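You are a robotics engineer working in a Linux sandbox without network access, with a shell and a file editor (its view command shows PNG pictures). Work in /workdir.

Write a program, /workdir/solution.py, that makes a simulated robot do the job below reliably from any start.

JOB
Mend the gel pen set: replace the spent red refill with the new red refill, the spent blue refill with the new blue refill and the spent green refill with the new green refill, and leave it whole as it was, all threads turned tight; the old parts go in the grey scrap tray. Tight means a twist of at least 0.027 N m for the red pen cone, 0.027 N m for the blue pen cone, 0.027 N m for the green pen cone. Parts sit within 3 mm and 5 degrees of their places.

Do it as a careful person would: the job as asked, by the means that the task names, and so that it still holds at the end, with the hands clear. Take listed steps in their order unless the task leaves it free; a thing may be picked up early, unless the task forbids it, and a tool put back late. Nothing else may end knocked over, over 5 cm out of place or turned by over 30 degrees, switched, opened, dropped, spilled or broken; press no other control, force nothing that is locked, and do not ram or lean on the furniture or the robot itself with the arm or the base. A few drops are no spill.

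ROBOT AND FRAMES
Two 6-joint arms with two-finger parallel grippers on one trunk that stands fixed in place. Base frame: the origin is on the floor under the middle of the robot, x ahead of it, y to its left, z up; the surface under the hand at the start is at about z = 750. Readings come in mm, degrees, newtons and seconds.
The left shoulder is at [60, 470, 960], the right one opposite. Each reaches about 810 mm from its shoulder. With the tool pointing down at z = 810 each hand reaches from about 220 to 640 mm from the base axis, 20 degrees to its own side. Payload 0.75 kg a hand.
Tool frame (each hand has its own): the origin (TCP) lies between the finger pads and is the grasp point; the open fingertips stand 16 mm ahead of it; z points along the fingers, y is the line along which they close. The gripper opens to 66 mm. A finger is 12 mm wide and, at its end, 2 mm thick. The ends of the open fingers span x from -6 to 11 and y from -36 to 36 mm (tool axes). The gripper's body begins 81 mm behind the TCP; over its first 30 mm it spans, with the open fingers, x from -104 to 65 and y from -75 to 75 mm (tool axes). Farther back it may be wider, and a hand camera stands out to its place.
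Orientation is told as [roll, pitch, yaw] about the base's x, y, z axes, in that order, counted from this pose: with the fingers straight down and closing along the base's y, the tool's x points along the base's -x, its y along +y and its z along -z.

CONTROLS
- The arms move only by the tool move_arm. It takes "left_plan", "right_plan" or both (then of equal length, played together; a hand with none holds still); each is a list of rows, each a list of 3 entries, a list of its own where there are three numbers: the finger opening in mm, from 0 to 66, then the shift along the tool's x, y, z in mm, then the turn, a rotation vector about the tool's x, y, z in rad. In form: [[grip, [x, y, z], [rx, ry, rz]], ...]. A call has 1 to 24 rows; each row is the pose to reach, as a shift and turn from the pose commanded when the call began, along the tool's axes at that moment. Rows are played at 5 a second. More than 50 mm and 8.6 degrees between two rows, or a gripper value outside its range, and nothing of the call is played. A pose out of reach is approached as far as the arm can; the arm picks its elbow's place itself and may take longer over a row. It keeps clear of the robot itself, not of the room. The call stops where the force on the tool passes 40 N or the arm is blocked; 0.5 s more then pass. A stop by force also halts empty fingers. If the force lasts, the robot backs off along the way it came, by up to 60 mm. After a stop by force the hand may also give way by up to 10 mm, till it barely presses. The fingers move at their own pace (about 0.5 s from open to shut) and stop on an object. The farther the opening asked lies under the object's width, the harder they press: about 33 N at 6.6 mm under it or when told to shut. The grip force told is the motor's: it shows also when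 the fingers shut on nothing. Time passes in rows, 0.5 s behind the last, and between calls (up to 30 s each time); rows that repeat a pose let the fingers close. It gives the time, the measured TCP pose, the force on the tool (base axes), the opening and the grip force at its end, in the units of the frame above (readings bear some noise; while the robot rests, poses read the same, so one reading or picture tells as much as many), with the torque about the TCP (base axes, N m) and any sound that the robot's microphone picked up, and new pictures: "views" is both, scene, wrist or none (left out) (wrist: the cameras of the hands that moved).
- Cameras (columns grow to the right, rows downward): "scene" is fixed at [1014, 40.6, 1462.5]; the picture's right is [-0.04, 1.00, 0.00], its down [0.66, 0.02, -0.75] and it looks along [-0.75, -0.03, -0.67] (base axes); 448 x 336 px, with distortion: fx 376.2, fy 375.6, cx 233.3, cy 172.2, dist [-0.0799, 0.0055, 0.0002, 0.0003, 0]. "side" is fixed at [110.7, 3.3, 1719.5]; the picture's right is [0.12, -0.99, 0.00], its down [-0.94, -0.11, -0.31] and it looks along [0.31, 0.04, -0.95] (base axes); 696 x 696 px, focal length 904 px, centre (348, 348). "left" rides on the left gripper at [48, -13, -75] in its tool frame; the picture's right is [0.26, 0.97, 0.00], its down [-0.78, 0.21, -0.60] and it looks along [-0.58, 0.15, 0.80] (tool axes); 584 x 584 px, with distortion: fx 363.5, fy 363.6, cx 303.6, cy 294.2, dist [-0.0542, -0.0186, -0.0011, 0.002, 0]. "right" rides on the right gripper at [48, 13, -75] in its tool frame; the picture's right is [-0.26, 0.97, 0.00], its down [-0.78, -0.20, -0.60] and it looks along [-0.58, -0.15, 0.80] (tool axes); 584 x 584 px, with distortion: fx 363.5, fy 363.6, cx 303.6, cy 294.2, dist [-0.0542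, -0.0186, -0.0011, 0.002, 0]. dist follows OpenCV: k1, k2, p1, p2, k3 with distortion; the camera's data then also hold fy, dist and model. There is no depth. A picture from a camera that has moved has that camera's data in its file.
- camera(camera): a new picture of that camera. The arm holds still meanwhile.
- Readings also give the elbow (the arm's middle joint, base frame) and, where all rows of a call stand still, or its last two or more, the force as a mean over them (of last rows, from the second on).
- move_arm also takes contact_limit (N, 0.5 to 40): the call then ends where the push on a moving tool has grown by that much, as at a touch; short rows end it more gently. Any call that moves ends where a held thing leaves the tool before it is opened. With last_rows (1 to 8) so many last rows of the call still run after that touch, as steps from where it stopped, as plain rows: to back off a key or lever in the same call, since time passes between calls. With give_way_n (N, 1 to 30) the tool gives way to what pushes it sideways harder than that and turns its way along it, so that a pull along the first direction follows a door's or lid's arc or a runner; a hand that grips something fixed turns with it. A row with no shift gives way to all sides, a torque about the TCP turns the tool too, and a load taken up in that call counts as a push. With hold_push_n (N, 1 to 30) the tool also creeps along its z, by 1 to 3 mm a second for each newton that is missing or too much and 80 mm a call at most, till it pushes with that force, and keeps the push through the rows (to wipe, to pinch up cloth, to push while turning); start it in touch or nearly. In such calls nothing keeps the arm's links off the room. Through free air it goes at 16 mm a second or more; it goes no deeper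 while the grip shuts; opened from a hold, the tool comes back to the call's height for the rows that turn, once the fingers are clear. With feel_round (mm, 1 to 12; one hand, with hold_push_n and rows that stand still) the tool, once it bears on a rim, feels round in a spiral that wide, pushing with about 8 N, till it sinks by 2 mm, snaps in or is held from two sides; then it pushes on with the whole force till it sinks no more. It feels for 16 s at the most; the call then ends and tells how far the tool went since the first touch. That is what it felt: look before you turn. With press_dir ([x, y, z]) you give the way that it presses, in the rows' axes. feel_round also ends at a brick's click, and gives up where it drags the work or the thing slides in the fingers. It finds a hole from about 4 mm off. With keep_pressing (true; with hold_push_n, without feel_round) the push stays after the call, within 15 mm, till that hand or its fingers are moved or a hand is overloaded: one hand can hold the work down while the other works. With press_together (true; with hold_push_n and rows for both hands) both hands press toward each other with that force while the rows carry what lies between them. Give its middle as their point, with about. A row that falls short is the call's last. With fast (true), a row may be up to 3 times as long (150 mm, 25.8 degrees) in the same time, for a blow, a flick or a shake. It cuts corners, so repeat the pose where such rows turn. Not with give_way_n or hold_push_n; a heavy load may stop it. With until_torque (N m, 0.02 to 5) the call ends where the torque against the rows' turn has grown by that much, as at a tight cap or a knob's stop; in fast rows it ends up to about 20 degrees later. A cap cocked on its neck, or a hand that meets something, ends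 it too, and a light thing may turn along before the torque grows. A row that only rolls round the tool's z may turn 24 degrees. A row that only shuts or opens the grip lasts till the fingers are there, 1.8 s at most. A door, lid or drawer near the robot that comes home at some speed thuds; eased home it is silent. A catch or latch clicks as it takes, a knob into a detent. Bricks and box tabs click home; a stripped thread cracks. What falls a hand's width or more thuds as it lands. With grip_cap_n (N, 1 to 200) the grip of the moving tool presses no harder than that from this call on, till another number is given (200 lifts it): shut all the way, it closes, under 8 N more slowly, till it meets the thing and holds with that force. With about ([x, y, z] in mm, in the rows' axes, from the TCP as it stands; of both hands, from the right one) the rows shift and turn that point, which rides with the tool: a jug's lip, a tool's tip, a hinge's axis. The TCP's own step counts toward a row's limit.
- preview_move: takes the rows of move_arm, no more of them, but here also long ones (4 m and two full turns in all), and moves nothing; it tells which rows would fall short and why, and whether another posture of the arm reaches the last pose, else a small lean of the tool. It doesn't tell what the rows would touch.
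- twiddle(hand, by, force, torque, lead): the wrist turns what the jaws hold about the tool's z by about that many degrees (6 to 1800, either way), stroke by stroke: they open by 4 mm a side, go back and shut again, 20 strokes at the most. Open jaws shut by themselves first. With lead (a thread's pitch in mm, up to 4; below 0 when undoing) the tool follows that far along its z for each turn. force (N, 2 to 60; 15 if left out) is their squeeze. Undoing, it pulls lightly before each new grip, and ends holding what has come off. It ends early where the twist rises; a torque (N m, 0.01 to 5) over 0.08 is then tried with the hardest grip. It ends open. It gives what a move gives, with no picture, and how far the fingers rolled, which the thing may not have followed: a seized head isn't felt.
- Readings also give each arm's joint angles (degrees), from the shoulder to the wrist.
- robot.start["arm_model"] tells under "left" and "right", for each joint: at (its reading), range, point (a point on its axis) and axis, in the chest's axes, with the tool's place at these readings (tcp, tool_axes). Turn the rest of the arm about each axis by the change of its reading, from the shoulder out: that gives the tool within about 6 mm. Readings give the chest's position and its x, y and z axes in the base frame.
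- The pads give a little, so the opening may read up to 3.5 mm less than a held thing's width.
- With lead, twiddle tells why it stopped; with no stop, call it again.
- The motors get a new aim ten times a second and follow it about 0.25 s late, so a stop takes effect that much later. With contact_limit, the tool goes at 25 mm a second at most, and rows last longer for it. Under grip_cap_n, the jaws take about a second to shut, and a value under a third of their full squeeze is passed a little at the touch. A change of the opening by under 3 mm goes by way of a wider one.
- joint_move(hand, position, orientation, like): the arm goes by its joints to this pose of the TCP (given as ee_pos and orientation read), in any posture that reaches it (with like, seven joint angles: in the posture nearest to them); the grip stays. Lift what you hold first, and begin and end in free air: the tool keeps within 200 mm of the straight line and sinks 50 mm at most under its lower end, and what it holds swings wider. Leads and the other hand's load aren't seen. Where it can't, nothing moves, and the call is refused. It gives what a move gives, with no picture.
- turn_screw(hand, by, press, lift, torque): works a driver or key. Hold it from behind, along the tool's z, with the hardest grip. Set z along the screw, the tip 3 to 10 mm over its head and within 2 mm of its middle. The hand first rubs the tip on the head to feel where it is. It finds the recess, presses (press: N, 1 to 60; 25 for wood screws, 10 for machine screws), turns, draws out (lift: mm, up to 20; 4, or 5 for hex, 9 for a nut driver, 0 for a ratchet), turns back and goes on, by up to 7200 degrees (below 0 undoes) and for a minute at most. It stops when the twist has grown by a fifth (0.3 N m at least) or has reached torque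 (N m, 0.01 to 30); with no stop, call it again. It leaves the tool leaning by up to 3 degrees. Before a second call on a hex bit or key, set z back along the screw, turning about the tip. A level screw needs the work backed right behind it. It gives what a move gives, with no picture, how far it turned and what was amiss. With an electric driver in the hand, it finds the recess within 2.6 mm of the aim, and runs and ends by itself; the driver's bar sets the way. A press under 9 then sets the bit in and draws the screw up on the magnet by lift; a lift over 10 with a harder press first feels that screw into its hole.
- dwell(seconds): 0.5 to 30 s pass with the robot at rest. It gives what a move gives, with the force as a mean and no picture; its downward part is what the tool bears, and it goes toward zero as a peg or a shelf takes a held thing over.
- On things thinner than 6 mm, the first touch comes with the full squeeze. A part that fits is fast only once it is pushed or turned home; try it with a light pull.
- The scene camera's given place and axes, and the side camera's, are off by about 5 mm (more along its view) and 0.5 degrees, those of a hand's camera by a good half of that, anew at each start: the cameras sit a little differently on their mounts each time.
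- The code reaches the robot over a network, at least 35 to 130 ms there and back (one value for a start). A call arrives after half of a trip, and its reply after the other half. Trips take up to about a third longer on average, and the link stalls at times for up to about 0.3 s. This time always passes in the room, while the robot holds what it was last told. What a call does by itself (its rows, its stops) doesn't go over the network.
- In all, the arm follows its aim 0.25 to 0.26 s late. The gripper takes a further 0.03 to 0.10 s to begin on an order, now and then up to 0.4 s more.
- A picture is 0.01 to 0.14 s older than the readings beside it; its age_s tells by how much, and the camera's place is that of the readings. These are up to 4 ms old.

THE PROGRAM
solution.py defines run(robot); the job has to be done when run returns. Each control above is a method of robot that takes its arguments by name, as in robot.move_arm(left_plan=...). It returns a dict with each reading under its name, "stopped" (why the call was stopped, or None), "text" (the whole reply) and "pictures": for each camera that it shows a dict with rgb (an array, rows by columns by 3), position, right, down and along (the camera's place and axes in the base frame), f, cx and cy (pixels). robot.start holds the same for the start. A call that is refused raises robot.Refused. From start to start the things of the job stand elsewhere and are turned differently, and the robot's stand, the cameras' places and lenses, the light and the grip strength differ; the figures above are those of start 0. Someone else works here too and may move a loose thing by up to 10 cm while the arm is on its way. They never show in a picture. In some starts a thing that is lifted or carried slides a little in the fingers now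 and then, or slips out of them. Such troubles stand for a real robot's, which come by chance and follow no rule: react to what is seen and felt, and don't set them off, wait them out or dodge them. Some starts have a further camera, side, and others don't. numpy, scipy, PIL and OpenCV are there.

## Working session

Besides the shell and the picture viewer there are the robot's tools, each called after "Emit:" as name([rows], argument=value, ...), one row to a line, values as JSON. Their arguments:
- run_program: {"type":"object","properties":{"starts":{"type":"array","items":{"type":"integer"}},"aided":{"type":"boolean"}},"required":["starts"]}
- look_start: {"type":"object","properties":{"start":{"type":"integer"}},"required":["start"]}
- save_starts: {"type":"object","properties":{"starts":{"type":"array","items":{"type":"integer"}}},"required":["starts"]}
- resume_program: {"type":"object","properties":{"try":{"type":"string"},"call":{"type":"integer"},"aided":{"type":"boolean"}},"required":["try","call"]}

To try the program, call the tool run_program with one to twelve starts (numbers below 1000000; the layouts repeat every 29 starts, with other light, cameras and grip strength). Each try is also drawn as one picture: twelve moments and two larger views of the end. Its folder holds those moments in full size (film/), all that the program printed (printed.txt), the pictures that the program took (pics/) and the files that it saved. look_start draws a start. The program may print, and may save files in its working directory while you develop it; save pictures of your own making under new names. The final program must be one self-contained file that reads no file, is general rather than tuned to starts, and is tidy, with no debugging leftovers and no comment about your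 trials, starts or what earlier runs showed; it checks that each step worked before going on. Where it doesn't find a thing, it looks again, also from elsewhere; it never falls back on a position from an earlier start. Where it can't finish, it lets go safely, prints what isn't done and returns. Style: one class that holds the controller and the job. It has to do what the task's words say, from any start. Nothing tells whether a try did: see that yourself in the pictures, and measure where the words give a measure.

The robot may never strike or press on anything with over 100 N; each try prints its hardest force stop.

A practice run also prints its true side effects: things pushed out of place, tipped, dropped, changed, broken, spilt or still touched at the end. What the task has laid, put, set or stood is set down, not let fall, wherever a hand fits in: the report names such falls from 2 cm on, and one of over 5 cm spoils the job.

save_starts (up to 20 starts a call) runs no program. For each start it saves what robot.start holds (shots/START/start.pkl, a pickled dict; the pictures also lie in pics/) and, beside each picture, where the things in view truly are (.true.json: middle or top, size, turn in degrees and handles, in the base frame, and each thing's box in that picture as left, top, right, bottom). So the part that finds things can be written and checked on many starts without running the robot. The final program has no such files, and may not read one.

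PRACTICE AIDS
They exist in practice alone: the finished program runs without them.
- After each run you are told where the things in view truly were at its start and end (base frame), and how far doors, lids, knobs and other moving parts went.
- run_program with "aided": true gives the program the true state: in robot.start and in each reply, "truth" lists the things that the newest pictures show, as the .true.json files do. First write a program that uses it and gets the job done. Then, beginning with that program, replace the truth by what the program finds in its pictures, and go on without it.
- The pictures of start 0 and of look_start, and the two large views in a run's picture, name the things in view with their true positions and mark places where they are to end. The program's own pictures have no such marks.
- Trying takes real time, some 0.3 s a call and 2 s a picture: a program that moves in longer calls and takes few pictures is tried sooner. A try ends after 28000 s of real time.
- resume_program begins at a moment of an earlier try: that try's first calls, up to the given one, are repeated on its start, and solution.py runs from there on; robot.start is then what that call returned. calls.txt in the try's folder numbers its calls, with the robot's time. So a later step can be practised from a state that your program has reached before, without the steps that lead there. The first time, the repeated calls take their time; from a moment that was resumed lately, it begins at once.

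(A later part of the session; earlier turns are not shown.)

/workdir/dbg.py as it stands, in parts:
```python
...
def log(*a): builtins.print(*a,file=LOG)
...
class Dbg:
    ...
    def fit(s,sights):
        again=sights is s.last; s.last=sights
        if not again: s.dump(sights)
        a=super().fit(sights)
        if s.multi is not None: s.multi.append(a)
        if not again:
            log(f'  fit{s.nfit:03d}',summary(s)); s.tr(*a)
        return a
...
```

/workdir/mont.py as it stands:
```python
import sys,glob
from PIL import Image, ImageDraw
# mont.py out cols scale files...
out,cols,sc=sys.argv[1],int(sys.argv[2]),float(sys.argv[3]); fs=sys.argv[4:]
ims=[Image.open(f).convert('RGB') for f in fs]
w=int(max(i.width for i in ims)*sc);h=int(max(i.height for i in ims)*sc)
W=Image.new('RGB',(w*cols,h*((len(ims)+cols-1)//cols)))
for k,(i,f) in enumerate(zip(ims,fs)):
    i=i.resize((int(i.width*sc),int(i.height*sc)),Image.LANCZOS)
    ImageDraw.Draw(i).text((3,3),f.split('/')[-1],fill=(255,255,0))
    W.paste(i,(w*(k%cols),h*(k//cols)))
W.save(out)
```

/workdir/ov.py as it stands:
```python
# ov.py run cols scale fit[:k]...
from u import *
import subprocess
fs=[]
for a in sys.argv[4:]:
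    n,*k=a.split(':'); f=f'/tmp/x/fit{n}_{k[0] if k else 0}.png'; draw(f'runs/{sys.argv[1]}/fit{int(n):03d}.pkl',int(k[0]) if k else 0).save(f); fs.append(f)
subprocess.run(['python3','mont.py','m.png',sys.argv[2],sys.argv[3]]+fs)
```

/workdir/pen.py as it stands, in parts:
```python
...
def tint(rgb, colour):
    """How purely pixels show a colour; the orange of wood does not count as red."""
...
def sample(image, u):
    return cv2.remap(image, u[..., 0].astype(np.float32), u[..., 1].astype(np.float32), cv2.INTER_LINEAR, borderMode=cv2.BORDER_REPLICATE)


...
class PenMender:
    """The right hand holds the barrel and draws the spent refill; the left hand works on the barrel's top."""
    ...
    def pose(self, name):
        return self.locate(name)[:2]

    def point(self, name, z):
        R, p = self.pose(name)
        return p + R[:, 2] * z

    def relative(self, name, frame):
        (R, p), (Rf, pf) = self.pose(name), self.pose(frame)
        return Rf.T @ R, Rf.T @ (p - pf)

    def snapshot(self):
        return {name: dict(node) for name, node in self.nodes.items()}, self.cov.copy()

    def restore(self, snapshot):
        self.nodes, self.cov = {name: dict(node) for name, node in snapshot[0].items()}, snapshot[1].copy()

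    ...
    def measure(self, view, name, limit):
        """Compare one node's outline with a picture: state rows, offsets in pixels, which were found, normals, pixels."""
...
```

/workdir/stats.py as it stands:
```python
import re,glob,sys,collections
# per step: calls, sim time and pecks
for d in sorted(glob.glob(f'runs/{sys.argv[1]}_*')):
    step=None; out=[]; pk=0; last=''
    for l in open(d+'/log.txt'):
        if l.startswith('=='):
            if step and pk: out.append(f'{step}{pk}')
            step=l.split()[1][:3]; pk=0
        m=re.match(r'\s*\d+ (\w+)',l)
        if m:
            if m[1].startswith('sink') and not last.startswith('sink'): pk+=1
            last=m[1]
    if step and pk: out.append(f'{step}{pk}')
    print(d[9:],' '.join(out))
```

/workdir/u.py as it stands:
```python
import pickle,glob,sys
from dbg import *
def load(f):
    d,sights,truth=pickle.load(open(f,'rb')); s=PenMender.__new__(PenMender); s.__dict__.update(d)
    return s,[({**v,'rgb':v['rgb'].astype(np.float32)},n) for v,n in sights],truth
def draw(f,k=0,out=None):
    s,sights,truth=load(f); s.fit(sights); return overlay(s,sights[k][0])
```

```bash
cd /workdir && grep -n "^==\|PRINT" runs/034_start124/log.txt | sed -n '38,56p'; n=$(grep -n "PRINT Trouble" runs/034_start124/log.txt | head -1 | cut -d: -f1); sed -n "$((n-36)),$((n+36))p" runs/034_start124/log.txt | sed 's/lag \[[^]]*\] //;s/ T \[[^]]*\]//;s/ F \[[^]]*\]//' | cut -c1-160
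```

```text
1072:PRINT The blue cone is tight: the wrist felt 0.122 N m after 771 degrees.
1074:== to_work blue
1090:== cap_on blue
1148:== put_back blue
1191:== grip_barrel green
1208:== to_work green
1223:PRINT Trouble with the green pen: the green barrel is not seen in the fingers.
1224:== recover green
1233:== to_work green
1265:PRINT Trouble with the green pen: the green barrel does not reach the board.
1266:== recover green
1275:== to_work green
1293:PRINT Trouble with the green pen: the green barrel does not reach the board.
1294:== recover green
1302:== to_work green
1320:PRINT Trouble with the green pen: the green barrel does not reach the board.
1321:== recover green
1329:== to_work green
1347:PRINT Trouble with the green pen: the green barrel does not reach the board.
  fit181 L:bbarr 20/28 L:stan 51/56 L:rbarr 30/34 L:gbarr 23/28 L:rcap 19/24 L:bcap 21/24 L:gcap 24/24 L:left 44/68 R:bbarr 30/34 R:stan 31/49 R:rbarr 10/22
     TRUE blue barrel [460.0, 31.0, 827.0] y -81.0 t 0 est mid [456.8  27.6 827.9] tilt [-0.4  0.1]
     TRUE blue cap [460.0, 29.0, 897.0] y -114.0 t 0 est mid [456.3  27.7 897. ] tilt [-0.4  0.1] yaw -90
MARK 39_put_back call 822
== grip_barrel green
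824 swing  l t 812.5 p [ 299.7  258.8 1014.3] B 0.3 w 66.0 0.1  
825 move   r t 814.2 p [385.6 -10.  949.4] B -5.2 w 20.1 0.0  
826 swing  r t 815.3 p [391.7 -73.6 958.2] B -5.6 w 25.9 0.1  
827 move   r t 816.9 p [418.  -61.  859.6] B 3.7 w 25.9 0.1  
  fit182 R:gbarr 27/34 R:stan 33/41 R:rbarr 13/13 R:bbarr 25/34
     TRUE green barrel [460.0, -40.0, 827.0] y -90.0 t 0 est mid [457.3 -42.2 827.7] tilt [-0.1 -0.2]
829 move   r t 818.1 p [448.4 -44.9 854.4] B 3.0 w 25.9 0.0  
  fit183 R:gbarr 24/34 R:stan 31/44 R:bbarr 12/20
     TRUE green barrel [460.0, -40.0, 827.0] y -90.0 t 0 est mid [456.9 -42.6 827.7] tilt [-0.1 -0.2]
831 steer  r t 819.1 p [447.9 -45.6 853.6] B -0.9 w 25.9 0.2  
832 steer  r t 820.0 p [447.  -47.6 851.7] B -0.8 w 25.9 0.2  
833 move   r t 820.7 p [447.4 -47.9 852.9] B -5.7 w 25.9 0.1  
834 steer  r t 821.5 p [446.8 -46.7 852.6] B -0.1 w 25.9 0.1  
    miss [ 0.5 -0.2  1.2] steps 4
835 fingersr t 823.2 p [446.5 -46.8 852.6] B -0.5 w 9.8 23.8  
MARK 40_grip_barrel call 835
== to_work green
836 move   r t 824.8 p [445.3 -48.2 905.7] B -5.9 w 9.8 24.1  
837 move   r t 825.9 p [370.5 -45.3 907.1] B -4.9 w 9.8 24.1  
838 move   r t 827.7 p [322.8  62.4 861.5] B 3.0 w 9.9 24.2  
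839 move   r t 828.6 p [323.6  62.7 849.1] B 3.1 w 9.9 23.8  
840 move   r t 829.4 p [323.3  62.2 844.9] B 3.1 w 9.9 23.8  
841 move   r t 830.2 p [323.5  62.2 844.8] B 4.6 w 9.9 23.9  
842 move   r t 830.9 p [323.1  62.8 844.7] B 6.0 w 9.9 23.5  
843 swing  l t 832.7 p [331.9  72.4 946.3] B -1.8 w 22.4 0.1  
  fit184 L:gbarr 1/38 L:gcap 22/24 R:gbarr 6/28
     TRUE green barrel [335.0, 73.0, 820.0] y -68.0 t 1 est mid [330.4  69.9 819.5] tilt [-0.8 -1.8]
     TRUE green cap [334.0, 71.0, 889.0] y -68.0 t 1 est mid [329.4  67.9 888.2] tilt [-0.8 -1.8] yaw -68
  held green barrel [7, 3, 7, 12, 9, 9, 14, 6, 12] slide -0.2 pivot 0.0 OTHERGUESS
     TRUE green barrel [335.0, 73.0, 820.0] y -68.0 t 1 est mid [331.1  71.  819.5] tilt [-0.3 -0.4]
MARK 41_to_work call 845
PRINT Trouble with the green pen: the green barrel is not seen in the fingers.
== recover green
846 fingersl t 834.4 p [332.1  72.1 946.6] B -2.0 w 22.4 0.1  
847 swing  l t 836.1 p [ 301.4  257.6 1013.4] B 1.1 w 22.4 0.1  
848 swing  l t 840.5 p [ 334.3   78.8 1033.6] B -1.7 w 22.4 0.0  
  fit185 L:stan 81/84 L:rbarr 27/34 L:bbarr 28/34 L:rcap 23/24
850 swing  l t 842.8 p [ 273.3  297.8 1043.5] B 1.1 w 22.4 0.1  
  fit186 L:grefi 51/54
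     TRUE green refill [400.0, 250.0, 823.0] y -90.0 t 0 est mid [395.8 247.8 823.1] tilt [ 0.2 -0.1]
MARK 42_recover call 851
== to_work green
852 move   r t 843.7 p [323.1  61.3 846.6] B -6.4 w 9.9 23.6  
853 move   r t 844.4 p [322.3  61.4 845.7] B 3.2 w 9.9 24.1  
854 move   r t 845.2 p [322.7  61.9 844.8] B 2.8 w 9.9 24.3  
855 move   r t 845.9 p [323.2  63.4 844.7] B 5.2 w 9.9 24.6  
856 move   r t 846.9 p [323.   63.7 844.6] B 5.5 w 9.9 24.3  
857 swing  l t 851.0 p [331.8  70.8 943.2] B -1.7 w 22.4 0.1  
  fit187 L:gbarr 1/37 L:gcap 20/24 R:gbarr 6/28
     TRUE green barrel [335.0, 74.0, 819.0] y -68.0 t 1 est mid [330.2  70.8 819.7] tilt [-0.6 -2. ]
     TRUE green cap [334.0, 72.0, 889.0] y -68.0 t 1 est mid [329.5  68.5 888.4] tilt [-0.6 -2. ] yaw -68
  held green barrel [7, 1, 8, 9, 8, 7, 8, 8, 16] slide 4.2 pivot 13.1 OTHERGUESS
     TRUE green barrel [335.0, 74.0, 819.0] y -68.0 t 1 est mid [326.6  66.1 824. ] tilt [9.3 8. ]
860 move   r t 852.6 p [324.9  66.1 848.6] B 5.8 w 9.9 24.0  
  fit188 L:gbarr 3/26 L:gcap 0/24 R:gbarr 6/29
     TRUE green barrel [339.0, 79.0, 826.0] y -67.0 t 8 est mid [329.4  69.2 820.8] tilt [3.8 2.8]
     TRUE green cap [332.0, 71.0, 894.0] y -67.0 t 8 est mid [333.9  72.6 889.2] tilt [3.8 2.8] yaw -69
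  held green barrel [9, 7, 3, 19, 22, 16, 14, 11, 11] slide 1.7 pivot 2.9 OTHERGUESS
     TRUE green barrel [339.0, 79.0, 826.0] y -67.0 t 8 est mid [330.3  70.3 831.5] tilt [5.6 4.6]
863 move   r t 854.2 p [325.3  66.7 847.8] B 4.1 w 9.9 24.8  
864 move   r t 855.5 p [323.6  76.5 864.3] B 2.9 w 9.9 24.1  
865 move   r t 857.2 p [324.8  80.4 865.9] B 2.9 w 9.9 24.1  
866 move   r t 859.2 p [323.2  79.1 864.3] B 4.0 w 9.9 24.0  
867 move   r t 861.1 p [324.7  82.4 865. ] B 3.6 w 9.9 24.1  
868 move   r t 863.1 p [324.8  80.6 864. ] B 5.3 w 9.9 24.1  
869 move   r t 865.1 p [324.4  83.2 864.1] B 3.7 w 9.9 24.1  
870 move   r t 867.3 p [323.9  83.  862.8] B 3.9 w 9.9 23.9  
871 move   r t 869.4 p [324.2  84.  864.3] B 4.1 w 9.9 24.2  
```

```bash
cd /workdir && python ov.py 034_start124 2 0.7 184:0 184:1 && python mont.py m.png 2 0.7 /tmp/x/fit184_0.png /tmp/x/fit184_1.png; cat agree.py; grep -h -A1 "== to_work" -A14 runs/034_*/log.txt | grep "fit" | awk '{print $2,$3,$4,$5,$6,$7}' | grep gbarr | tr '\n' ';' | cut -c1-3000
```

```text
import re,glob,sys,collections,numpy as np
S=collections.defaultdict(list)
for run in sys.argv[1:]:
  for d in sorted(glob.glob(f'runs/{run}_*')):
    step=col=None
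    for l in open(d+'/log.txt'):
        if l.startswith('=='): w=l.split(); step=w[1]; col=w[2][0] if len(w)>2 else ''
        if re.match(r'\s+fit\d',l):
            for cam,n,a,t in re.findall(r'(\w):(\w+) (\d+)/(\d+)',l):
                if n in('stan','left','righ') : key=n
                elif n[0]==col: key=n[1:]
                else: continue
                S[step,cam,key].append((int(a),int(t)))
for k in sorted(S):
    v=np.array(S[k]); f=v[:,0]/v[:,1]
    print(*k,len(v),'agree',np.percentile(v[:,0],[0,5,50]).round(0).astype(int),'frac',np.percentile(f,[0,5,50]).round(2))
L:gbarr 10/36 L:gcap 23/24 R:gbarr 17/30;L:gbarr 19/37 R:gbarr 17/29  ;L:gcone 26/42 L:gbarr 16/37  ;L:gbarr 18/37 R:gbarr 19/30  ;L:gbarr 17/34 R:gbarr 15/28  ;L:gbarr 9/38 L:gcap 23/24 R:gbarr 7/22;L:gbarr 18/38 R:gbarr 6/22  ;L:gcone 31/42 L:gbarr 19/38  ;L:gbarr 20/38 R:gbarr 5/26  ;L:gbarr 18/36 R:gbarr 7/28  ;L:gbarr 1/38 L:gcap 22/24 R:gbarr 6/28;L:gbarr 1/37 L:gcap 20/24 R:gbarr 6/28;L:gbarr 3/26 L:gcap 0/24 R:gbarr 6/29;L:gbarr 1/36 L:gcap 21/24 R:gbarr 7/29;L:gbarr 14/36 R:gbarr 7/29  ;L:gbarr 9/38 R:gbarr 8/21  ;L:gbarr 14/37 R:gbarr 8/22  ;L:gbarr 8/37 L:gcap 23/24 R:gbarr 13/22;L:gbarr 17/36 R:gbarr 12/22  ;L:gcone 25/42 L:gbarr 18/37  ;L:gbarr 20/37 R:gbarr 10/20  ;L:gbarr 19/37 R:gbarr 13/22  ;L:gbarr 9/39 L:gcap 21/24 R:gbarr 12/18;L:gbarr 17/39 R:gbarr 13/18  ;L:gcone 27/42 L:gbarr 16/39  ;L:gbarr 16/38 R:gbarr 12/19  ;L:gbarr 16/38 R:gbarr 12/21  ;L:gbarr 11/38 L:gcap 21/24 R:gbarr 19/24;L:gbarr 19/38 R:gbarr 20/24  ;L:gcone 26/42 L:gbarr 19/37  ;L:gbarr 19/37 R:gbarr 16/26  ;L:gbarr 18/37 R:gbarr 19/27  ;L:gbarr 7/37 L:gcap 23/24 R:gbarr 3/20;L:gbarr 16/37 R:gbarr 2/20  ;L:gcone 34/42 L:gbarr 16/38  ;L:gbarr 17/38 R:gbarr 0/22  ;L:gbarr 9/37 R:gbarr 0/22  ;L:gbarr 6/34 L:gcap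 20/23 R:gbarr 16/33;L:gbarr 16/38 R:gbarr 15/23  ;L:gbarr 13/37 R:gbarr 16/24  ;L:gbarr 10/37 R:gbarr 14/24  ;L:gbarr 0/39 L:gcap 20/24 R:gbarr 15/23;L:gbarr 5/38 R:gbarr 13/23  ;L:gbarr 6/38 R:gbarr 15/24  ;L:gbarr 2/37 R:gbarr 15/24  ;
```

View /workdir/m.png

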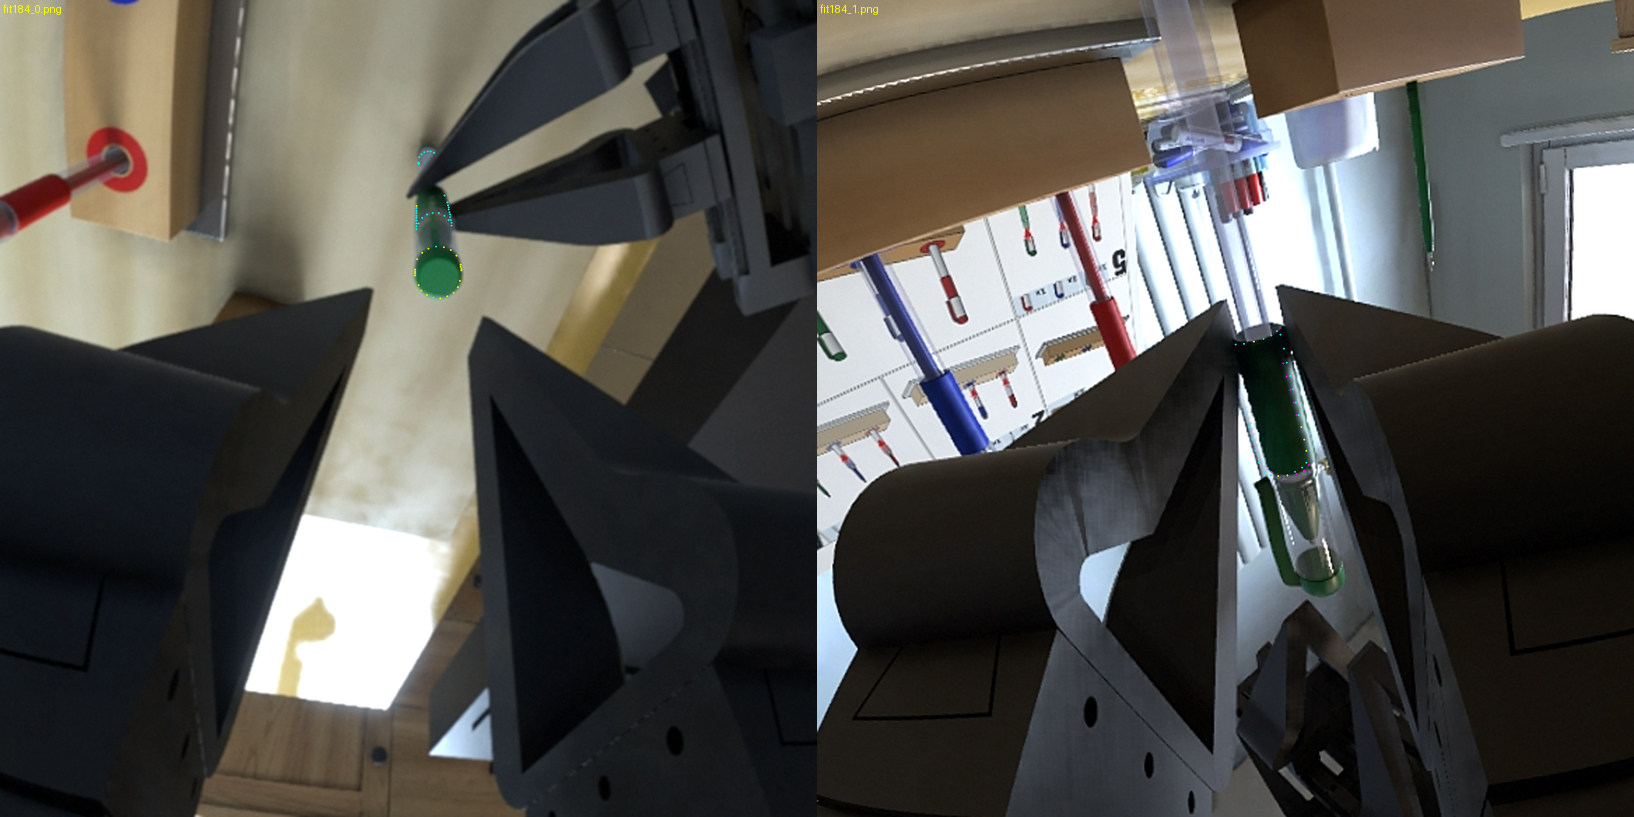

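```bash
cd /workdir && cat > prof.py <<'E'
from u import *
def prof(f,k,name,idx):
    s,sights,truth=load(f); s.fit(sights); v=sights[k][0]
    rows,off,found,nrm,u=s.measure(v,name,3)
    print(f,v['camera'],found.astype(int))
    for i in idx:
        t=np.arange(-6,7,1.0); rgb=sample(v['rgb'],(u[i]+t[:,None]*nrm[i])[None])[0]
        print(i,'off %.1f'%off[i],found[i],' '.join('%d,%d,%d'%tuple(x) for x in rgb)); print('     ',tint(rgb,name.split()[0]).round(2))
    c=u.mean(0).astype(int); im=np.clip(v['rgb'][max(c[1]-60,0):c[1]+60,c[0]-40:c[0]+40]*2,0,255).astype(np.uint8)
    return cv2.resize(im,None,fx=5,fy=5,interpolation=cv2.INTER_NEAREST)
def first(run,step,col,n=0):
    import re
    on=False;out=[]
    for l in open(f'runs/{run}/log.txt'):
        if l.startswith('=='): on=l.split()[1:]==[step,col]
        m=re.match(r'\s+fit(\d+)',l)
        if m and on: out.append(f'runs/{run}/fit{m[1]}.pkl')
    return out[n]
if __name__=='__main__':
    ims=[prof('runs/034_start124/fit184.pkl',0,'green barrel',[3,12]),prof('runs/034_start124/fit184.pkl',1,'green barrel',[3,13]),
     prof(first('034_start157','to_work','green',1),0,'green barrel',[3,12]),prof(first('034_start152','to_work','green',3),1,'green barrel',[3,12])]
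    Image.fromarray(np.hstack(ims)).save('m.png')
E
python prof.py
```

```text
runs/034_start124/fit184.pkl left camera [1 0 0 0 0 0 0 0 0 0 0 0 0 0 0 0 0 0 0 0 0 0 0 0 0 0 0 0 0 0 0 0 0 0 0 0 0 0]
3 off -0.2 False 48,57,59 45,56,56 45,60,56 46,64,57 47,66,57 55,71,60 75,85,71 99,103,87 113,112,95 116,113,95 117,114,95 117,114,96 116,112,94
      [0.   0.01 0.06 0.09 0.12 0.15 0.11 0.04 0.   0.   0.   0.   0.  ]
12 off -3.9 False 39,48,47 38,47,46 33,43,40 27,39,34 22,34,28 20,32,25 19,29,22 18,25,19 17,20,15 15,16,12 14,14,11 15,14,11 16,15,12
      [0.01 0.03 0.07 0.11 0.16 0.17 0.19 0.18 0.12 0.06 0.   0.   0.  ]
runs/034_start124/fit184.pkl right camera [0 0 0 0 0 0 0 1 1 1 1 1 1 1 1 0 0 0 1 0 0 1 1 1 1 1 1 0]
3 off -4.9 False 8,27,23 55,73,75 150,166,175 156,170,184 137,150,164 122,135,148 92,103,115 54,66,76 108,122,130 190,206,212 208,225,232 193,210,220 179,198,211
      [0.12 0.   0.   0.   0.   0.   0.   0.   0.   0.   0.   0.   0.  ]
13 off -0.2 True 9,23,11 10,23,11 10,22,11 13,25,14 18,30,21 28,40,34 41,55,51 58,73,73 86,104,107 117,138,141 113,136,138 102,126,130 129,153,163
      [0.39 0.39 0.37 0.31 0.22 0.13 0.05 0.   0.   0.   0.   0.   0.  ]
runs/034_start157/fit163.pkl left camera [0 0 0 0 0 0 0 0 1 1 0 0 0 0 0 0 0 0 0 0 0 0 0 0 1 1 1 0 0 0 0 0 0 0 0 0 0 0]
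3 off -1.4 False 23,51,37 25,53,40 27,55,43 30,57,46 32,55,45 44,61,51 89,98,87 102,105,93 102,104,90 103,103,90 102,103,89 102,102,89 102,100,88
      [0.23 0.21 0.19 0.17 0.16 0.14 0.08 0.03 0.02 0.01 0.   0.   0.  ]
12 off -1.8 False 14,35,26 16,35,27 14,33,25 13,31,24 13,30,23 13,29,22 17,29,23 28,36,30 30,34,30 16,17,15 12,13,11 10,11,9 10,10,9
      [0.21 0.19 0.18 0.18 0.18 0.19 0.17 0.12 0.09 0.08 0.05 0.05 0.01]
runs/034_start152/fit225.pkl right camera [0 0 0 0 0 0 0 0 0 0 0 0 0 0 0 0 0 0 0 0 0 0]
3 off -2.1 False 4,15,14 3,13,13 3,13,13 3,13,13 3,13,13 3,13,14 5,14,16 25,35,40 90,102,112 131,143,155 63,73,83 13,20,26 7,13,16
      [0.02 0.   0.   0.   0.   0.   0.   0.   0.   0.   0.   0.   0.  ]
12 off -1.6 False 7,18,18 6,18,17 6,18,17 7,19,18 7,20,18 9,24,20 10,27,21 11,28,21 21,34,31 36,45,46 41,48,51 41,46,51 42,47,52
      [0.01 0.02 0.03 0.04 0.07 0.13 0.17 0.17 0.09 0.   0.   0.   0.  ]
```

View /workdir/m.png

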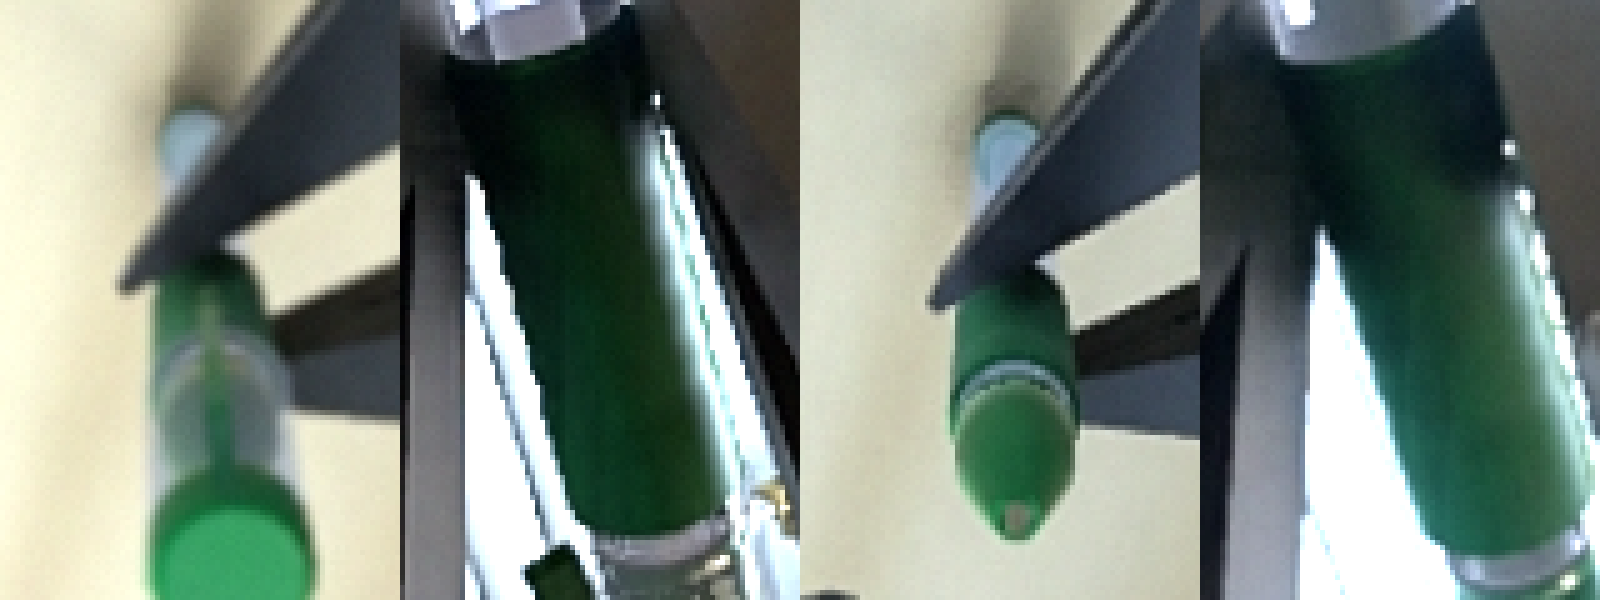

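```bash
cd /workdir && cat > tinttest.py <<'E'
import os; os.environ['OMP_NUM_THREADS']=os.environ['OPENBLAS_NUM_THREADS']='1'
from u import *
import re,collections
cv2.setNumThreads(1)
def mk(w):
    def tint(rgb, colour):
        if colour!='green': return T0(rgb,colour)
        excess = rgb[...,1]-np.maximum(rgb[...,0],w*rgb[...,2]+(1-w)*rgb[...,0])
        return np.maximum(excess, 0) / (rgb.max(-1) + 8.0)
    return tint
T0=pen.tint
variants=eval(sys.argv[2])
S=collections.defaultdict(lambda:[[] for _ in variants]); D=[[] for _ in variants]
for d in sorted(glob.glob(f'runs/{sys.argv[1]}*')):
    step=col=None
    for l in open(d+'/log.txt'):
        if l.startswith('=='): w=l.split(); step=w[1]; col=w[2] if len(w)>2 else ''
        if 'PRINT Trouble' in l and '124' in d: break
        m=re.match(r'\s+fit(\d+)',l)
        if m and col=='green' and int(m[1])%2==0:
            s,sights,truth=load(f'{d}/fit{m[1]}.pkl'); snap=s.snapshot(); base=None
            for k,(w,viv) in enumerate(variants):
                pen.tint=mk(w); pen.VIVID['green']=viv; s.restore(snap); s.fit(sights)
                for v,name,mm,dil in s.seen:
                    if name.startswith('green') and len(mm[1])>3: S[v['camera'][0],name,step if name.endswith('barrel') and step in('to_work','put_back','grip_barrel') else ''][k].append(((mm[2]&(abs(mm[1]-dil)<1)).sum(),(mm[2]&(abs(mm[1]-dil)>=1)).sum()))
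                P=np.array([s.relative(n,'left')[1] for n in sights[0][1] if n.startswith('green')])
                if base is None: base=P
                if len(P): D[k].append(np.abs(P-base).max())
for key in sorted(S):
    print(*key,len(S[key][0]),' | '.join('%s bad %.1f'%(np.percentile(np.array(v)[:,0],[0,10,50]).round().astype(int),np.array(v)[:,1].mean()) for v in S[key]))
print([np.percentile(x,[50,90,100]).round(2) for x in D])
E
time python tinttest.py 034 "[(1,0.22),(0.7,0.22),(0.5,0.22),(0.5,0.27),(0.7,0.17)]"
```

```text
l green barrel  153 [ 0  9 18] bad 1.4 | [ 4 13 18] bad 1.6 | [ 5 13 18] bad 1.7 | [ 2 11 18] bad 1.5 | [ 4 13 19] bad 1.9
l green barrel put_back 67 [14 18 24] bad 2.5 | [14 18 24] bad 2.7 | [14 18 24] bad 3.0 | [14 18 24] bad 2.7 | [14 19 24] bad 3.1
l green barrel to_work 12 [ 1  7 16] bad 0.2 | [ 9  9 18] bad 0.4 | [ 9 10 18] bad 0.4 | [ 7  8 16] bad 0.5 | [10 10 18] bad 0.5
l green cap  70 [ 9 15 22] bad 1.2 | [10 18 23] bad 1.2 | [11 18 23] bad 1.4 | [ 8 16 23] bad 1.3 | [12 18 24] bad 1.2
l green cone  91 [ 7 17 25] bad 2.3 | [ 7 17 25] bad 2.5 | [ 7 16 25] bad 2.5 | [ 9 14 22] bad 2.5 | [11 18 26] bad 2.3
l green refill  58 [ 3  6 42] bad 2.2 | [ 3  6 41] bad 2.3 | [ 4  6 42] bad 2.2 | [ 3  6 41] bad 2.2 | [ 5  7 42] bad 2.2
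r green barrel  122 [ 0  4 12] bad 0.8 | [ 4  8 15] bad 1.1 | [ 4 11 16] bad 1.2 | [ 2  8 15] bad 1.1 | [ 4 10 16] bad 1.1
r green barrel grip_barrel 19 [11 16 20] bad 2.2 | [21 21 29] bad 2.7 | [27 28 31] bad 2.4 | [21 22 27] bad 2.6 | [26 27 31] bad 2.5
r green barrel put_back 14 [ 6  8 16] bad 2.4 | [ 8 15 20] bad 3.4 | [ 9 16 22] bad 3.5 | [ 9 15 21] bad 3.0 | [ 9 16 22] bad 3.5
r green barrel to_work 12 [ 2  3 12] bad 0.8 | [ 8  8 15] bad 0.4 | [15 16 17] bad 0.1 | [11 12 16] bad 0.3 | [10 11 16] bad 0.4
r green refill  38 [ 0  1 12] bad 1.8 | [ 0  4 18] bad 2.9 | [ 0  5 20] bad 3.0 | [ 0  5 18] bad 2.1 | [ 3  8 20] bad 2.8
r green spent  7 [2 3 4] bad 1.7 | [2 2 4] bad 2.0 | [2 3 4] bad 1.9 | [2 3 4] bad 2.0 | [2 2 4] bad 2.0
[array([0., 0., 0.]), array([0.05, 0.27, 4.46]), array([0.06, 0.33, 4.47]), array([0.08, 0.38, 4.01]), array([0.08, 0.4 , 4.87])]
real	1m24.203s
user	1m23.639s
sys	0m0.355s
```

```bash
cd /workdir && sed -n 1250,1262p runs/034_start124/log.txt | cut -c1-170; sed -n 1275,1282p runs/034_start124/log.txt | cut -c1-170; python - <<'E'
from u import *
for f in sorted(glob.glob('runs/034_start124/state_4[1-5]*')):
    d,n=pickle.load(open(f,'rb')); s=PenMender.__new__(PenMender); s.__dict__.update(d)
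    print(f[-16:],np.degrees(s.arm['right']['q']).round(),np.degrees(s.arm['right']['aim']).round(),s.pose('right')[0][:,2],s.point('green barrel',0),s.pose('green barrel')[0][:,2],np.median(s.arm['right']['drag']))
print(d['reply'].get('truth') and [t for t in d['reply']['truth'] if 'green pen barrel' in t['name']])
E
grep -h "blue cap" runs/034_start124/log.txt | cut -c1-130 | awk 'NR>6'
```

```text
     TRUE green barrel [339.0, 79.0, 826.0] y -67.0 t 8 est mid [330.3  70.3 831.5] tilt [5.6 4.6]
863 move   r t 854.2 p [325.3  66.7 847.8] lag [ 0.   8.  -2.2 -2.2  9.4  2. ] F [-0.3 -5.   5.4] T [-0.13, 0.16, 0.08] B 4.1 w 9.9 24.8  
864 move   r t 855.5 p [323.6  76.5 864.3] lag [-0.1  7.9 -2.4 -2.4  9.1  1.6] F [-1.7 -5.3  4.1] T [-0.1, 0.2, -0.04] B 2.9 w 9.9 24.1  
865 move   r t 857.2 p [324.8  80.4 865.9] lag [-0.3  7.8 -1.4 -2.5  9.3  1.4] F [0.8 2.3 2.8] T [-0.14, 0.25, -0.08] B 2.9 w 9.9 24.1  
866 move   r t 859.2 p [323.2  79.1 864.3] lag [-0.3  8.4 -1.5 -2.1  9.7  1.2] F [-0.2  3.   3.8] T [-0.1, 0.25, -0.06] B 4.0 w 9.9 24.0  
867 move   r t 861.1 p [324.7  82.4 865. ] lag [-0.   8.3 -1.5 -2.1 10.   1.3] F [-0.1  0.9  3.8] T [-0.14, 0.18, 0.12] B 3.6 w 9.9 24.1  
868 move   r t 863.1 p [324.8  80.6 864. ] lag [-0.1  8.8 -2.1 -2.4 10.1  1.4] F [ 0.6 -4.1  6.2] T [-0.14, 0.11, 0.12] B 5.3 w 9.9 24.1  
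869 move   r t 865.1 p [324.4  83.2 864.1] lag [-0.1  8.9 -1.7 -2.1 10.6  1.2] F [0.7 1.1 3.8] T [-0.12, 0.18, -0.02] B 3.7 w 9.9 24.1  
870 move   r t 867.3 p [323.9  83.  862.8] lag [-0.2  9.3 -2.  -2.3 10.9  1.4] F [1.7 0.  4.1] T [-0.15, 0.19, -0.01] B 3.9 w 9.9 23.9  
871 move   r t 869.4 p [324.2  84.  864.3] lag [-0.3  9.5 -2.  -2.1 10.9  1. ] F [0.  1.1 4.3] T [-0.17, 0.15, 0.05] B 4.1 w 9.9 24.2  
872 move   r t 871.8 p [324.4  85.1 862.9] lag [-0.   9.8 -2.  -2.  11.4  1. ] F [0.8 0.5 5.4] T [-0.14, 0.17, -0.04] B 5.2 w 9.9 23.7  
873 move   r t 874.1 p [324.2  85.9 862. ] lag [-0.1 10.1 -2.1 -1.9 11.8  0.9] F [-0.5  1.6  4. ] T [-0.14, 0.2, -0.09] B 3.9 w 9.9 24.1  
874 move   r t 876.5 p [326.   85.7 861.8] lag [ 0.  10.3 -2.1 -2.  12.   0.9] F [-0.1 -0.3  4.8] T [-0.11, 0.21, -0.01] B 4.5 w 9.9 24.5  
== to_work green
882 swing  l t 892.3 p [ 299.5  259.1 1010.2] lag [ 0.1  1.3 -1.3  0.3  0.9 -0.1] F [-5.6  4.4 -3. ] T [-0.11, -0.23, -0.01] B -1.2 w 22.4 0.2  
883 move   r t 893.7 p [332.8 106.4 928.1] lag [ 0.8  5.6  2.6 -3.7 14.   3.1] F [-0.3  0.3 -6.5] T [0.09, -0.19, -0.04] B -6.3 w 9.9 24.1  
884 move   r t 895.0 p [320.5  72.2 876.1] lag [ 0.3 10.4 -1.6 -2.2 13.5  1.7] F [-1.9 -6.3  4.6] T [-0.11, 0.07, 0.1] B 3.4 w 9.9 23.8  
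885 move   r t 896.6 p [322.5  83.6 876.3] lag [ 0.3  9.9 -1.6 -2.3 13.2  1.3] F [-1.4 -6.   5.1] T [-0.1, 0.2, -0.02] B 3.9 w 9.9 24.3  
886 move   r t 898.7 p [322.9  87.8 879.8] lag [ 0.2 10.  -1.  -2.4 13.   1.4] F [0.7 0.9 2.9] T [-0.16, 0.15, 0.03] B 2.7 w 9.9 23.7  
887 move   r t 901.1 p [325.3  86.3 878.2] lag [ 0.2 10.2 -1.3 -2.3 13.2  1.3] F [1.6 0.3 3. ] T [-0.14, 0.18, 0.11] B 2.8 w 9.9 24.0  
888 move   r t 903.5 p [321.8  87.5 876.6] lag [ 0.2 10.3 -1.5 -2.1 12.9  1.1] F [1.5 2.1 2.7] T [-0.13, 0.2, -0.01] B 2.8 w 9.9 24.4  
e_41_to_work.pkl [  71.   45.  103. -141.   53.  163.] [  71.   48.  104. -141.   52.  164.] [ 0.7   0.7  -0.14] [331.45  71.43 759.01] [-0.01 -0.01  1.  ] 2.8816848732129228
e_42_recover.pkl [  71.   45.  103. -142.   53.  163.] [  71.   48.  104. -141.   52.  164.] [ 0.7   0.7  -0.14] [331.29  72.2  759.11] [-0.   -0.01  1.  ] 2.8816848732129228
e_43_to_work.pkl [  72.   51.   97. -146.   64.  169.] [  71.   62.   94. -149.   76.  170.] [0.68 0.73 0.07] [324.08  92.93 786.06] [ 0.08 -0.01  1.  ] 3.028891831271925
e_44_recover.pkl [  72.   51.   97. -147.   64.  169.] [  71.   62.   94. -149.   76.  170.] [0.68 0.73 0.08] [323.88  93.19 786.39] [ 0.08 -0.01  1.  ] 3.028891831271925
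e_45_to_work.pkl [  72.   51.   97. -147.   64.  169.] [  71.   62.   94. -149.   76.  170.] [0.68 0.73 0.07] [323.45  92.15 784.99] [ 0.08 -0.    1.  ] 3.3751667905562237
[{'name': 'green pen barrel', 'centre': [337.0, 100.0, 840.0], 'size': [11.0, 11.0, 121.0], 'yaw': -64.0, 'tilt': 12, 'foot_top_z': [779.0, 901.0]}]
  held blue cap [30, 29, 29, 30, 31, 28, 29, 30, 22] slide -0.2 pivot 0.4 
     TRUE blue cap [288.0, 226.0, 777.0] y -73.0 t 0 est mid [283.9 225.  777.5] tilt [0. 0.] yaw -72
     TRUE blue cap [288.0, 226.0, 777.0] y -73.0 t 0 est mid [283.9 223.8 777.5] tilt [0. 0.] yaw -72
     TRUE blue cap [288.0, 226.0, 777.0] y -73.0 t 0 est mid [284.  223.9 777.5] tilt [0. 0.] yaw -72
     TRUE blue cap [287.0, 226.0, 800.0] y -73.0 t 0 est mid [282.6 223.3 800.3] tilt [-0.2  0.1] yaw -71
  held blue cap [30, 28, 29, 31, 31, 29, 29, 31, 27] slide 0.4 pivot -0.2 
     TRUE blue cap [339.0, 77.0, 921.0] y -99.0 t 2 est mid [332.9  73.  921.5] tilt [-1.1 -1. ] yaw -72
  held blue cap [22, 3, 22, 21, 20, 19, 19, 21, 18] slide 0.3 pivot 0.1 
     TRUE blue cap [338.0, 79.0, 904.0] y -99.0 t 2 est mid [332.5  75.6 904.7] tilt [-1.  -1.3] yaw -72
     TRUE blue cap [338.0, 79.0, 903.0] y -99.0 t 2 est mid [331.8  75.2 903.1] tilt [-1.  -1.2] yaw -72
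     TRUE blue cap [335.0, 79.0, 891.0] y -98.0 t 2 est mid [329.5  76.2 890.3] tilt [ 0.  -2.2] yaw -72
  held blue cap [20, 1, 19, 20, 20, 19, 19, 20, 18] slide 0.0 pivot 0.3 
  seated blue cap [-0.3  0.1 -8.2]
     TRUE blue cap [337.0, 79.0, 889.0] y -98.0 t 1 est mid [330.8  76.2 888.5] tilt [-0.4 -1.2] yaw -72
     TRUE blue cap [460.0, 29.0, 897.0] y -114.0 t 0 est mid [456.3  27.7 897. ] tilt [-0.4  0.1] yaw -90
```

```bash
cd /workdir && cat > events.py <<'E'
import re,glob,sys,numpy as np
for run in sys.argv[1:]:
  for d in sorted(glob.glob(f'runs/{run}_*')):
    step=''; last={}; fit=''
    for l in open(d+'/log.txt'):
        if l.startswith('=='): step=' '.join(l.split()[1:])
        m=re.match(r'\s+fit(\d+)',l)
        if m: fit=m[1]
        m=re.match(r'\s+held (\w+ \w+) (\[.*\]) slide (\S+) pivot (\S+)(.*)',l)
        if m and (abs(float(m[3]))>2.5 or abs(float(m[4]))>3 or m[5].strip()): print(d[-3:],fit,step,l.strip())
        m=re.match(r'\s+TRUE (\w+ cap) .* y (\S+) t (\S+) .* yaw (\S+)',l)
        if m:
            e=(float(m[2])-float(m[4])+180)%360-180
            if abs(e-last.get(m[1],0))>8: print(d[-3:],fit,step,m[1],'yaw err %.0f -> %.0f'%(last.get(m[1],0),e),'true',m[2])
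            last[m[1]]=e
        m=re.match(r'\s+TRUE (\w+ \w+) \[(.*?)\] y (\S+) t (\S+) est mid \[(.*?)\] tilt \[(.*?)\]',l)
        if m:
            t=np.hypot(*map(float,m[6].split())); dz=float(m[2].split(',')[2])-float(m[5].split()[2])
            if abs(t-float(m[4]))>4 or abs(dz)>4: print(d[-3:],fit,step,m[1],'tilt true',m[4],'est %.1f dz %.1f'%(t,dz))
E
python events.py 034 | grep -v "^124 \(18[4-9]\|19\|2\)" | cut -c1-140
```

```text
124 011 to_work red red cap yaw err 0 -> 25 true -51.0
124 014 uncap red red cap yaw err 25 -> -3 true -54.0
124 082 put_back red red barrel tilt true 0 est 4.1 dz -1.0
124 082 put_back red held red barrel [20, 16, 26, 19, 12, 21, 21, 15, 14] slide 0.1 pivot -3.7
124 085 put_back red held red barrel [20, 15, 26, 19, 12, 19, 20, 22, 23] slide 0.1 pivot -4.1
124 088 put_back red held red barrel [16, 14, 29, 14, 15, 14, 15, 26, 25] slide -0.4 pivot 4.6 OTHERGUESS
124 091 put_back red red barrel tilt true 0 est 4.1 dz -0.7
124 091 put_back red held red barrel [21, 16, 23, 19, 13, 21, 21, 19, 16] slide 0.1 pivot -3.7
124 094 put_back red held red barrel [20, 16, 20, 20, 12, 18, 22, 22, 21] slide 0.1 pivot 3.3
124 097 put_back red held red barrel [12, 15, 30, 15, 14, 29, 29, 9, 10] slide -0.3 pivot -4.7 OTHERGUESS
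124 100 put_back red held red barrel [21, 15, 25, 19, 13, 20, 21, 17, 17] slide 0.3 pivot -3.6
124 170 cap_on blue blue cap yaw err -2 -> -27 true -99.0
125 202 insert green green refill tilt true 0 est 0.9 dz 6.1
125 202 insert green held green refill [54, 56, 54, 45, 38, 54, 54, 43, 53] slide -4.1 pivot 0.6
125 203 insert green green refill tilt true 1 est 0.6 dz 4.7
125 204 insert green green refill tilt true 1 est 0.9 dz 5.7
125 205 insert green green refill tilt true 1 est 0.5 dz 5.9
125 206 insert green green refill tilt true 0 est 0.4 dz 5.0
125 207 insert green green refill tilt true 2 est 0.6 dz 4.7
145 011 to_work red red cap yaw err 0 -> 15 true -61.0
145 014 uncap red red cap yaw err 15 -> -2 true -61.0
145 096 park blue blue cap yaw err 0 -> -26 true -99.0
145 149 cap_on blue blue cap yaw err -27 -> 5 true -99.0
145 224 cap_on green green cap yaw err -2 -> 10 true -58.0
148 118 insert blue held blue refill [41, 52, 51, 40, 39, 45, 51, 51, 36] slide -4.8 pivot 0.2 OTHERGUESS
148 118 insert blue blue refill tilt true 1 est 0.7 dz 4.9
150 068 cap_on red red cap yaw err -1 -> -20 true -97.0
```

```bash
cd /workdir && python stats.py 034; for s in 125 148; do n=$(grep -n "PRINT Trouble" runs/034_start$s/log.txt | head -1 | cut -d: -f1); sed -n "$((n-9)),$((n))p" runs/034_start$s/log.txt | sed 's/lag \[[^]]*\] //;s/ T \[[^]]*\]//;s/ F \[[^]]*\]//' | cut -c1-170; done; grep -A42 fit079 runs/034_start124/log.txt | sed 's/lag \[[^]]*\] //;s/ T \[[^]]*\]//;s/ F \[[^]]*\]//' | grep -v "red cap" | cut -c1-130
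```

```text
start118 put1 ins1 con1 cap1 put2 put1 ins1 con1 cap1 put1 put1 ins1 con1 cap1 put1
start120 
start122 put1 ins1 con1 cap1 put1 put3 ins1 con1 cap1 put1 put1 ins1 con3 cap1 put1
start124 put2 ins1 con2 cap1 put8 put3 ins1 con1 cap1 put1 put5
start125 put2 ins2 con1 cap1 put2 put1 ins2 con1 cap1 put1 put1 ins1 con1 cap1 put1
start145 put1 ins1 con1 cap5 put1 put1 ins2 con1 cap1 put1 put1 ins1 con2 cap1 put1
start146 
start148 put1 ins1 con1 cap1 put1 put2 ins1 con1 cap1 put1 put1 ins3 con1 cap1 put2
start150 put1 ins1 con1 cap1 put2 put2 ins1 con1 cap1 put1 put2 ins1 con1 cap1 put1
start152 put1 ins3 con1 cap1 put1 put1 ins5 con1 cap1 put1 put3 ins2 con1 cap1 put1
start155 put1 ins2 con1 cap1 put1 put2 ins5 con2 cap1 put3 put1 ins1 con1 cap1 put1
start157 put1 ins1 con1 cap1 put1 put3 ins1 con1 cap1 put1 put1 ins1 con1 cap1 put1
857 move   r t 882.1 p [323.7  69.2 907.6] B -5.8 w 9.9 30.8  
858 move   r t 885.0 p [ 448.6 -142.   909.6] B 2.0 w 9.9 31.1  
859 swing  l t 890.4 p [413.5 -35.8 946.4] B -1.6 w 66.0 0.1  
  fit177 L:gbarr 30/38 L:stan 77/84 L:rbarr 27/34 L:bbarr 29/34 L:rcap 20/24 L:bcap 19/24 L:left 45/68 R:gbarr 10/30 R:bbarr 13/15
     TRUE green barrel [460.0, -137.0, 885.0] y -90.0 t 1 est mid [ 459.7 -140.   884.6] tilt [-0.1 -0.8]
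  held green barrel [45, 9, 47, 45, 15, 47, 45, 46, 45] slide 1.0 pivot -0.4 
  fit178 L:stan 10/84 L:gbarr 19/38 L:rbarr 1/34 L:bbarr 0/34 L:rcap 1/24 L:bcap 2/24 L:left 45/68
     TRUE green barrel [460.0, -137.0, 885.0] y -90.0 t 1 est mid [ 460.3 -140.1  883.8] tilt [ 0.  -0.7]
MARK 47_put_back call 862
PRINT Trouble with the green pen: the stand is not where it was.
811 move   r t 891.4 p [448.4 -45.4 900.3] B -6.3 w 19.8 0.0  
812 steer  r t 892.2 p [447.9 -43.9 901.6] B -1.5 w 19.8 0.0  
    miss [ 0.5 -0.1 -0.6] steps 2
813 fingersr t 893.6 p [447.7 -43.6 901.5] B -0.6 w 2.2 33.1  
814 move   r t 895.2 p [446.8 -44.7 921.3] B -6.4 w 2.2 32.9  
815 move   r t 897.8 p [ 445.1  -46.1 1036.5] B -6.0 w 2.2 32.8  
  fit176 L:gbarr 5/34 L:stan 75/82 L:rbarr 30/34 L:bbarr 29/34 L:rcap 19/24 L:bcap 19/24 L:left 58/68
     TRUE green barrel [459.0, -40.0, 828.0] y -85.0 t 1 est mid [459.1 -39.2 828. ] tilt [-0.4 -0.1]
MARK 48_draw_spent call 816
PRINT Trouble with the green pen: the green barrel is not where it was.
  fit079 L:stan 23/70 L:rbarr 24/38 L:bbarr 6/9 L:left 52/68
     TRUE red barrel [463.0, 103.0, 886.0] y -80.0 t 0 est mid [459.3  99.1 887. ] tilt [ 0.1 -0.3]
355 move   r t 362.4 p [447.3  93.8 898.4] B 2.3 w 9.9 23.8  
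  fit080 L:rbarr 31/38 L:stan 51/56 L:bcap 23/24 L:gcap 23/24 L:left 49/68
     TRUE red barrel [459.0, 102.0, 872.0] y -79.0 t 0 est mid [454.3  98.4 873.2] tilt [ 0.2 -0.2]
357 move   r t 363.4 p [448.5  93.9 891.9] B 3.6 w 9.9 24.1  
358 steer  r t 364.1 p [449.9  91.9 893. ] B -3.3 w 9.9 24.0  
359 steer  r t 364.9 p [449.1  93.  893. ] B 0.0 w 9.9 23.9  
    miss [-0.9 -0.9 -3.5] steps 3
  fit081 L:rbarr 23/38 L:stan 51/56 L:bcap 23/24 L:gcap 24/24 L:left 48/68
     TRUE red barrel [460.0, 102.0, 868.0] y -80.0 t 0 est mid [456.1  97.7 868.1] tilt [-0.2 -0.4]
    miss [-0.7 -1.  -3.3] steps 0
361 sink   r t 365.8 p [449.   92.6 890.2] B 3.0 w 9.9 24.0  
362 sink   r t 366.6 p [448.8  92.6 889.8] B 3.8 w 9.9 23.9  
363 sink   r t 367.3 p [448.7  92.9 889.7] B 5.2 w 9.9 24.3  
  fit082 L:rbarr 20/38 L:stan 50/56 L:bcap 23/24 L:gcap 21/24 L:left 49/68
     TRUE red barrel [460.0, 101.0, 864.0] y -80.0 t 0 est mid [458.1  99.  865. ] tilt [-3.4 -2.3]
  held red barrel [20, 16, 26, 19, 12, 21, 21, 15, 14] slide 0.1 pivot -3.7 
365 move   r t 369.7 p [446.4  91.5 892.8] B 1.0 w 9.9 24.1  
  fit083 L:rbarr 27/38 L:stan 50/56 L:bcap 23/24 L:gcap 20/24 L:left 49/68
     TRUE red barrel [457.0, 99.0, 867.0] y -79.0 t 4 est mid [452.3  95.2 867. ] tilt [2.7 1.8]
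367 move   r t 370.6 p [453.   96.1 897.8] B 1.3 w 9.9 23.4  
368 move   r t 371.4 p [452.5  96.7 895.7] B 2.1 w 9.9 24.0  
369 steer  r t 372.2 p [452.5  96.3 894.1] B 0.1 w 9.9 23.8  
370 steer  r t 372.9 p [451.1  97.7 894.3] B -0.3 w 9.9 23.4  
    miss [ 0.3 -0.9 -3.9] steps 4
  fit084 L:rbarr 23/38 L:stan 51/56 L:bcap 20/21 L:gcap 22/24 L:left 49/68
     TRUE red barrel [462.0, 105.0, 868.0] y -78.0 t 4 est mid [457.3 101.3 868.4] tilt [2.2 3. ]
    miss [ 0.5 -1.1 -3.7] steps 0
372 sink   r t 373.9 p [450.8  97.9 890.6] B 2.4 w 9.9 24.0  
373 sink   r t 374.6 p [451.3  97.7 890.4] B 2.9 w 9.9 23.4  
374 sink   r t 375.4 p [451.3  97.6 890.3] B 4.1 w 9.9 24.3  
375 sink   r t 376.1 p [451.2  97.8 890.4] B 5.7 w 9.9 24.0  
  fit085 L:rbarr 21/38 L:stan 50/56 L:bcap 23/24 L:gcap 22/24 L:left 49/68
     TRUE red barrel [462.0, 105.0, 864.0] y -78.0 t 4 est mid [460.  102.9 864.6] tilt [-1.3  0.8]
  held red barrel [20, 15, 26, 19, 12, 19, 20, 22, 23] slide 0.1 pivot -4.1 
377 move   r t 378.6 p [447.9  90.5 892.4] B 2.0 w 9.9 24.0  
  fit086 L:rbarr 16/38 L:stan 51/56 L:bcap 23/24 L:gcap 22/24 L:left 51/68
     TRUE red barrel [458.0, 98.0, 867.0] y -79.0 t 4 est mid [456.7  95.8 866.9] tilt [-0.7 -0.2]
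379 steer  r t 379.6 p [447.3  91.2 892.4] B -5.3 w 9.9 23.8  
380 steer  r t 380.4 p [446.1  92.1 894.5] B -5.2 w 9.9 24.0  
    miss [-0.1 -1.1 -4.2] steps 2
  fit087 L:rbarr 16/38 L:stan 50/56 L:bcap 22/24 L:gcap 22/24 L:left 50/68
```

```bash
cd /workdir && python ov.py 034_start124 2 0.7 80:0 82:0
```

```text
(no output)
```

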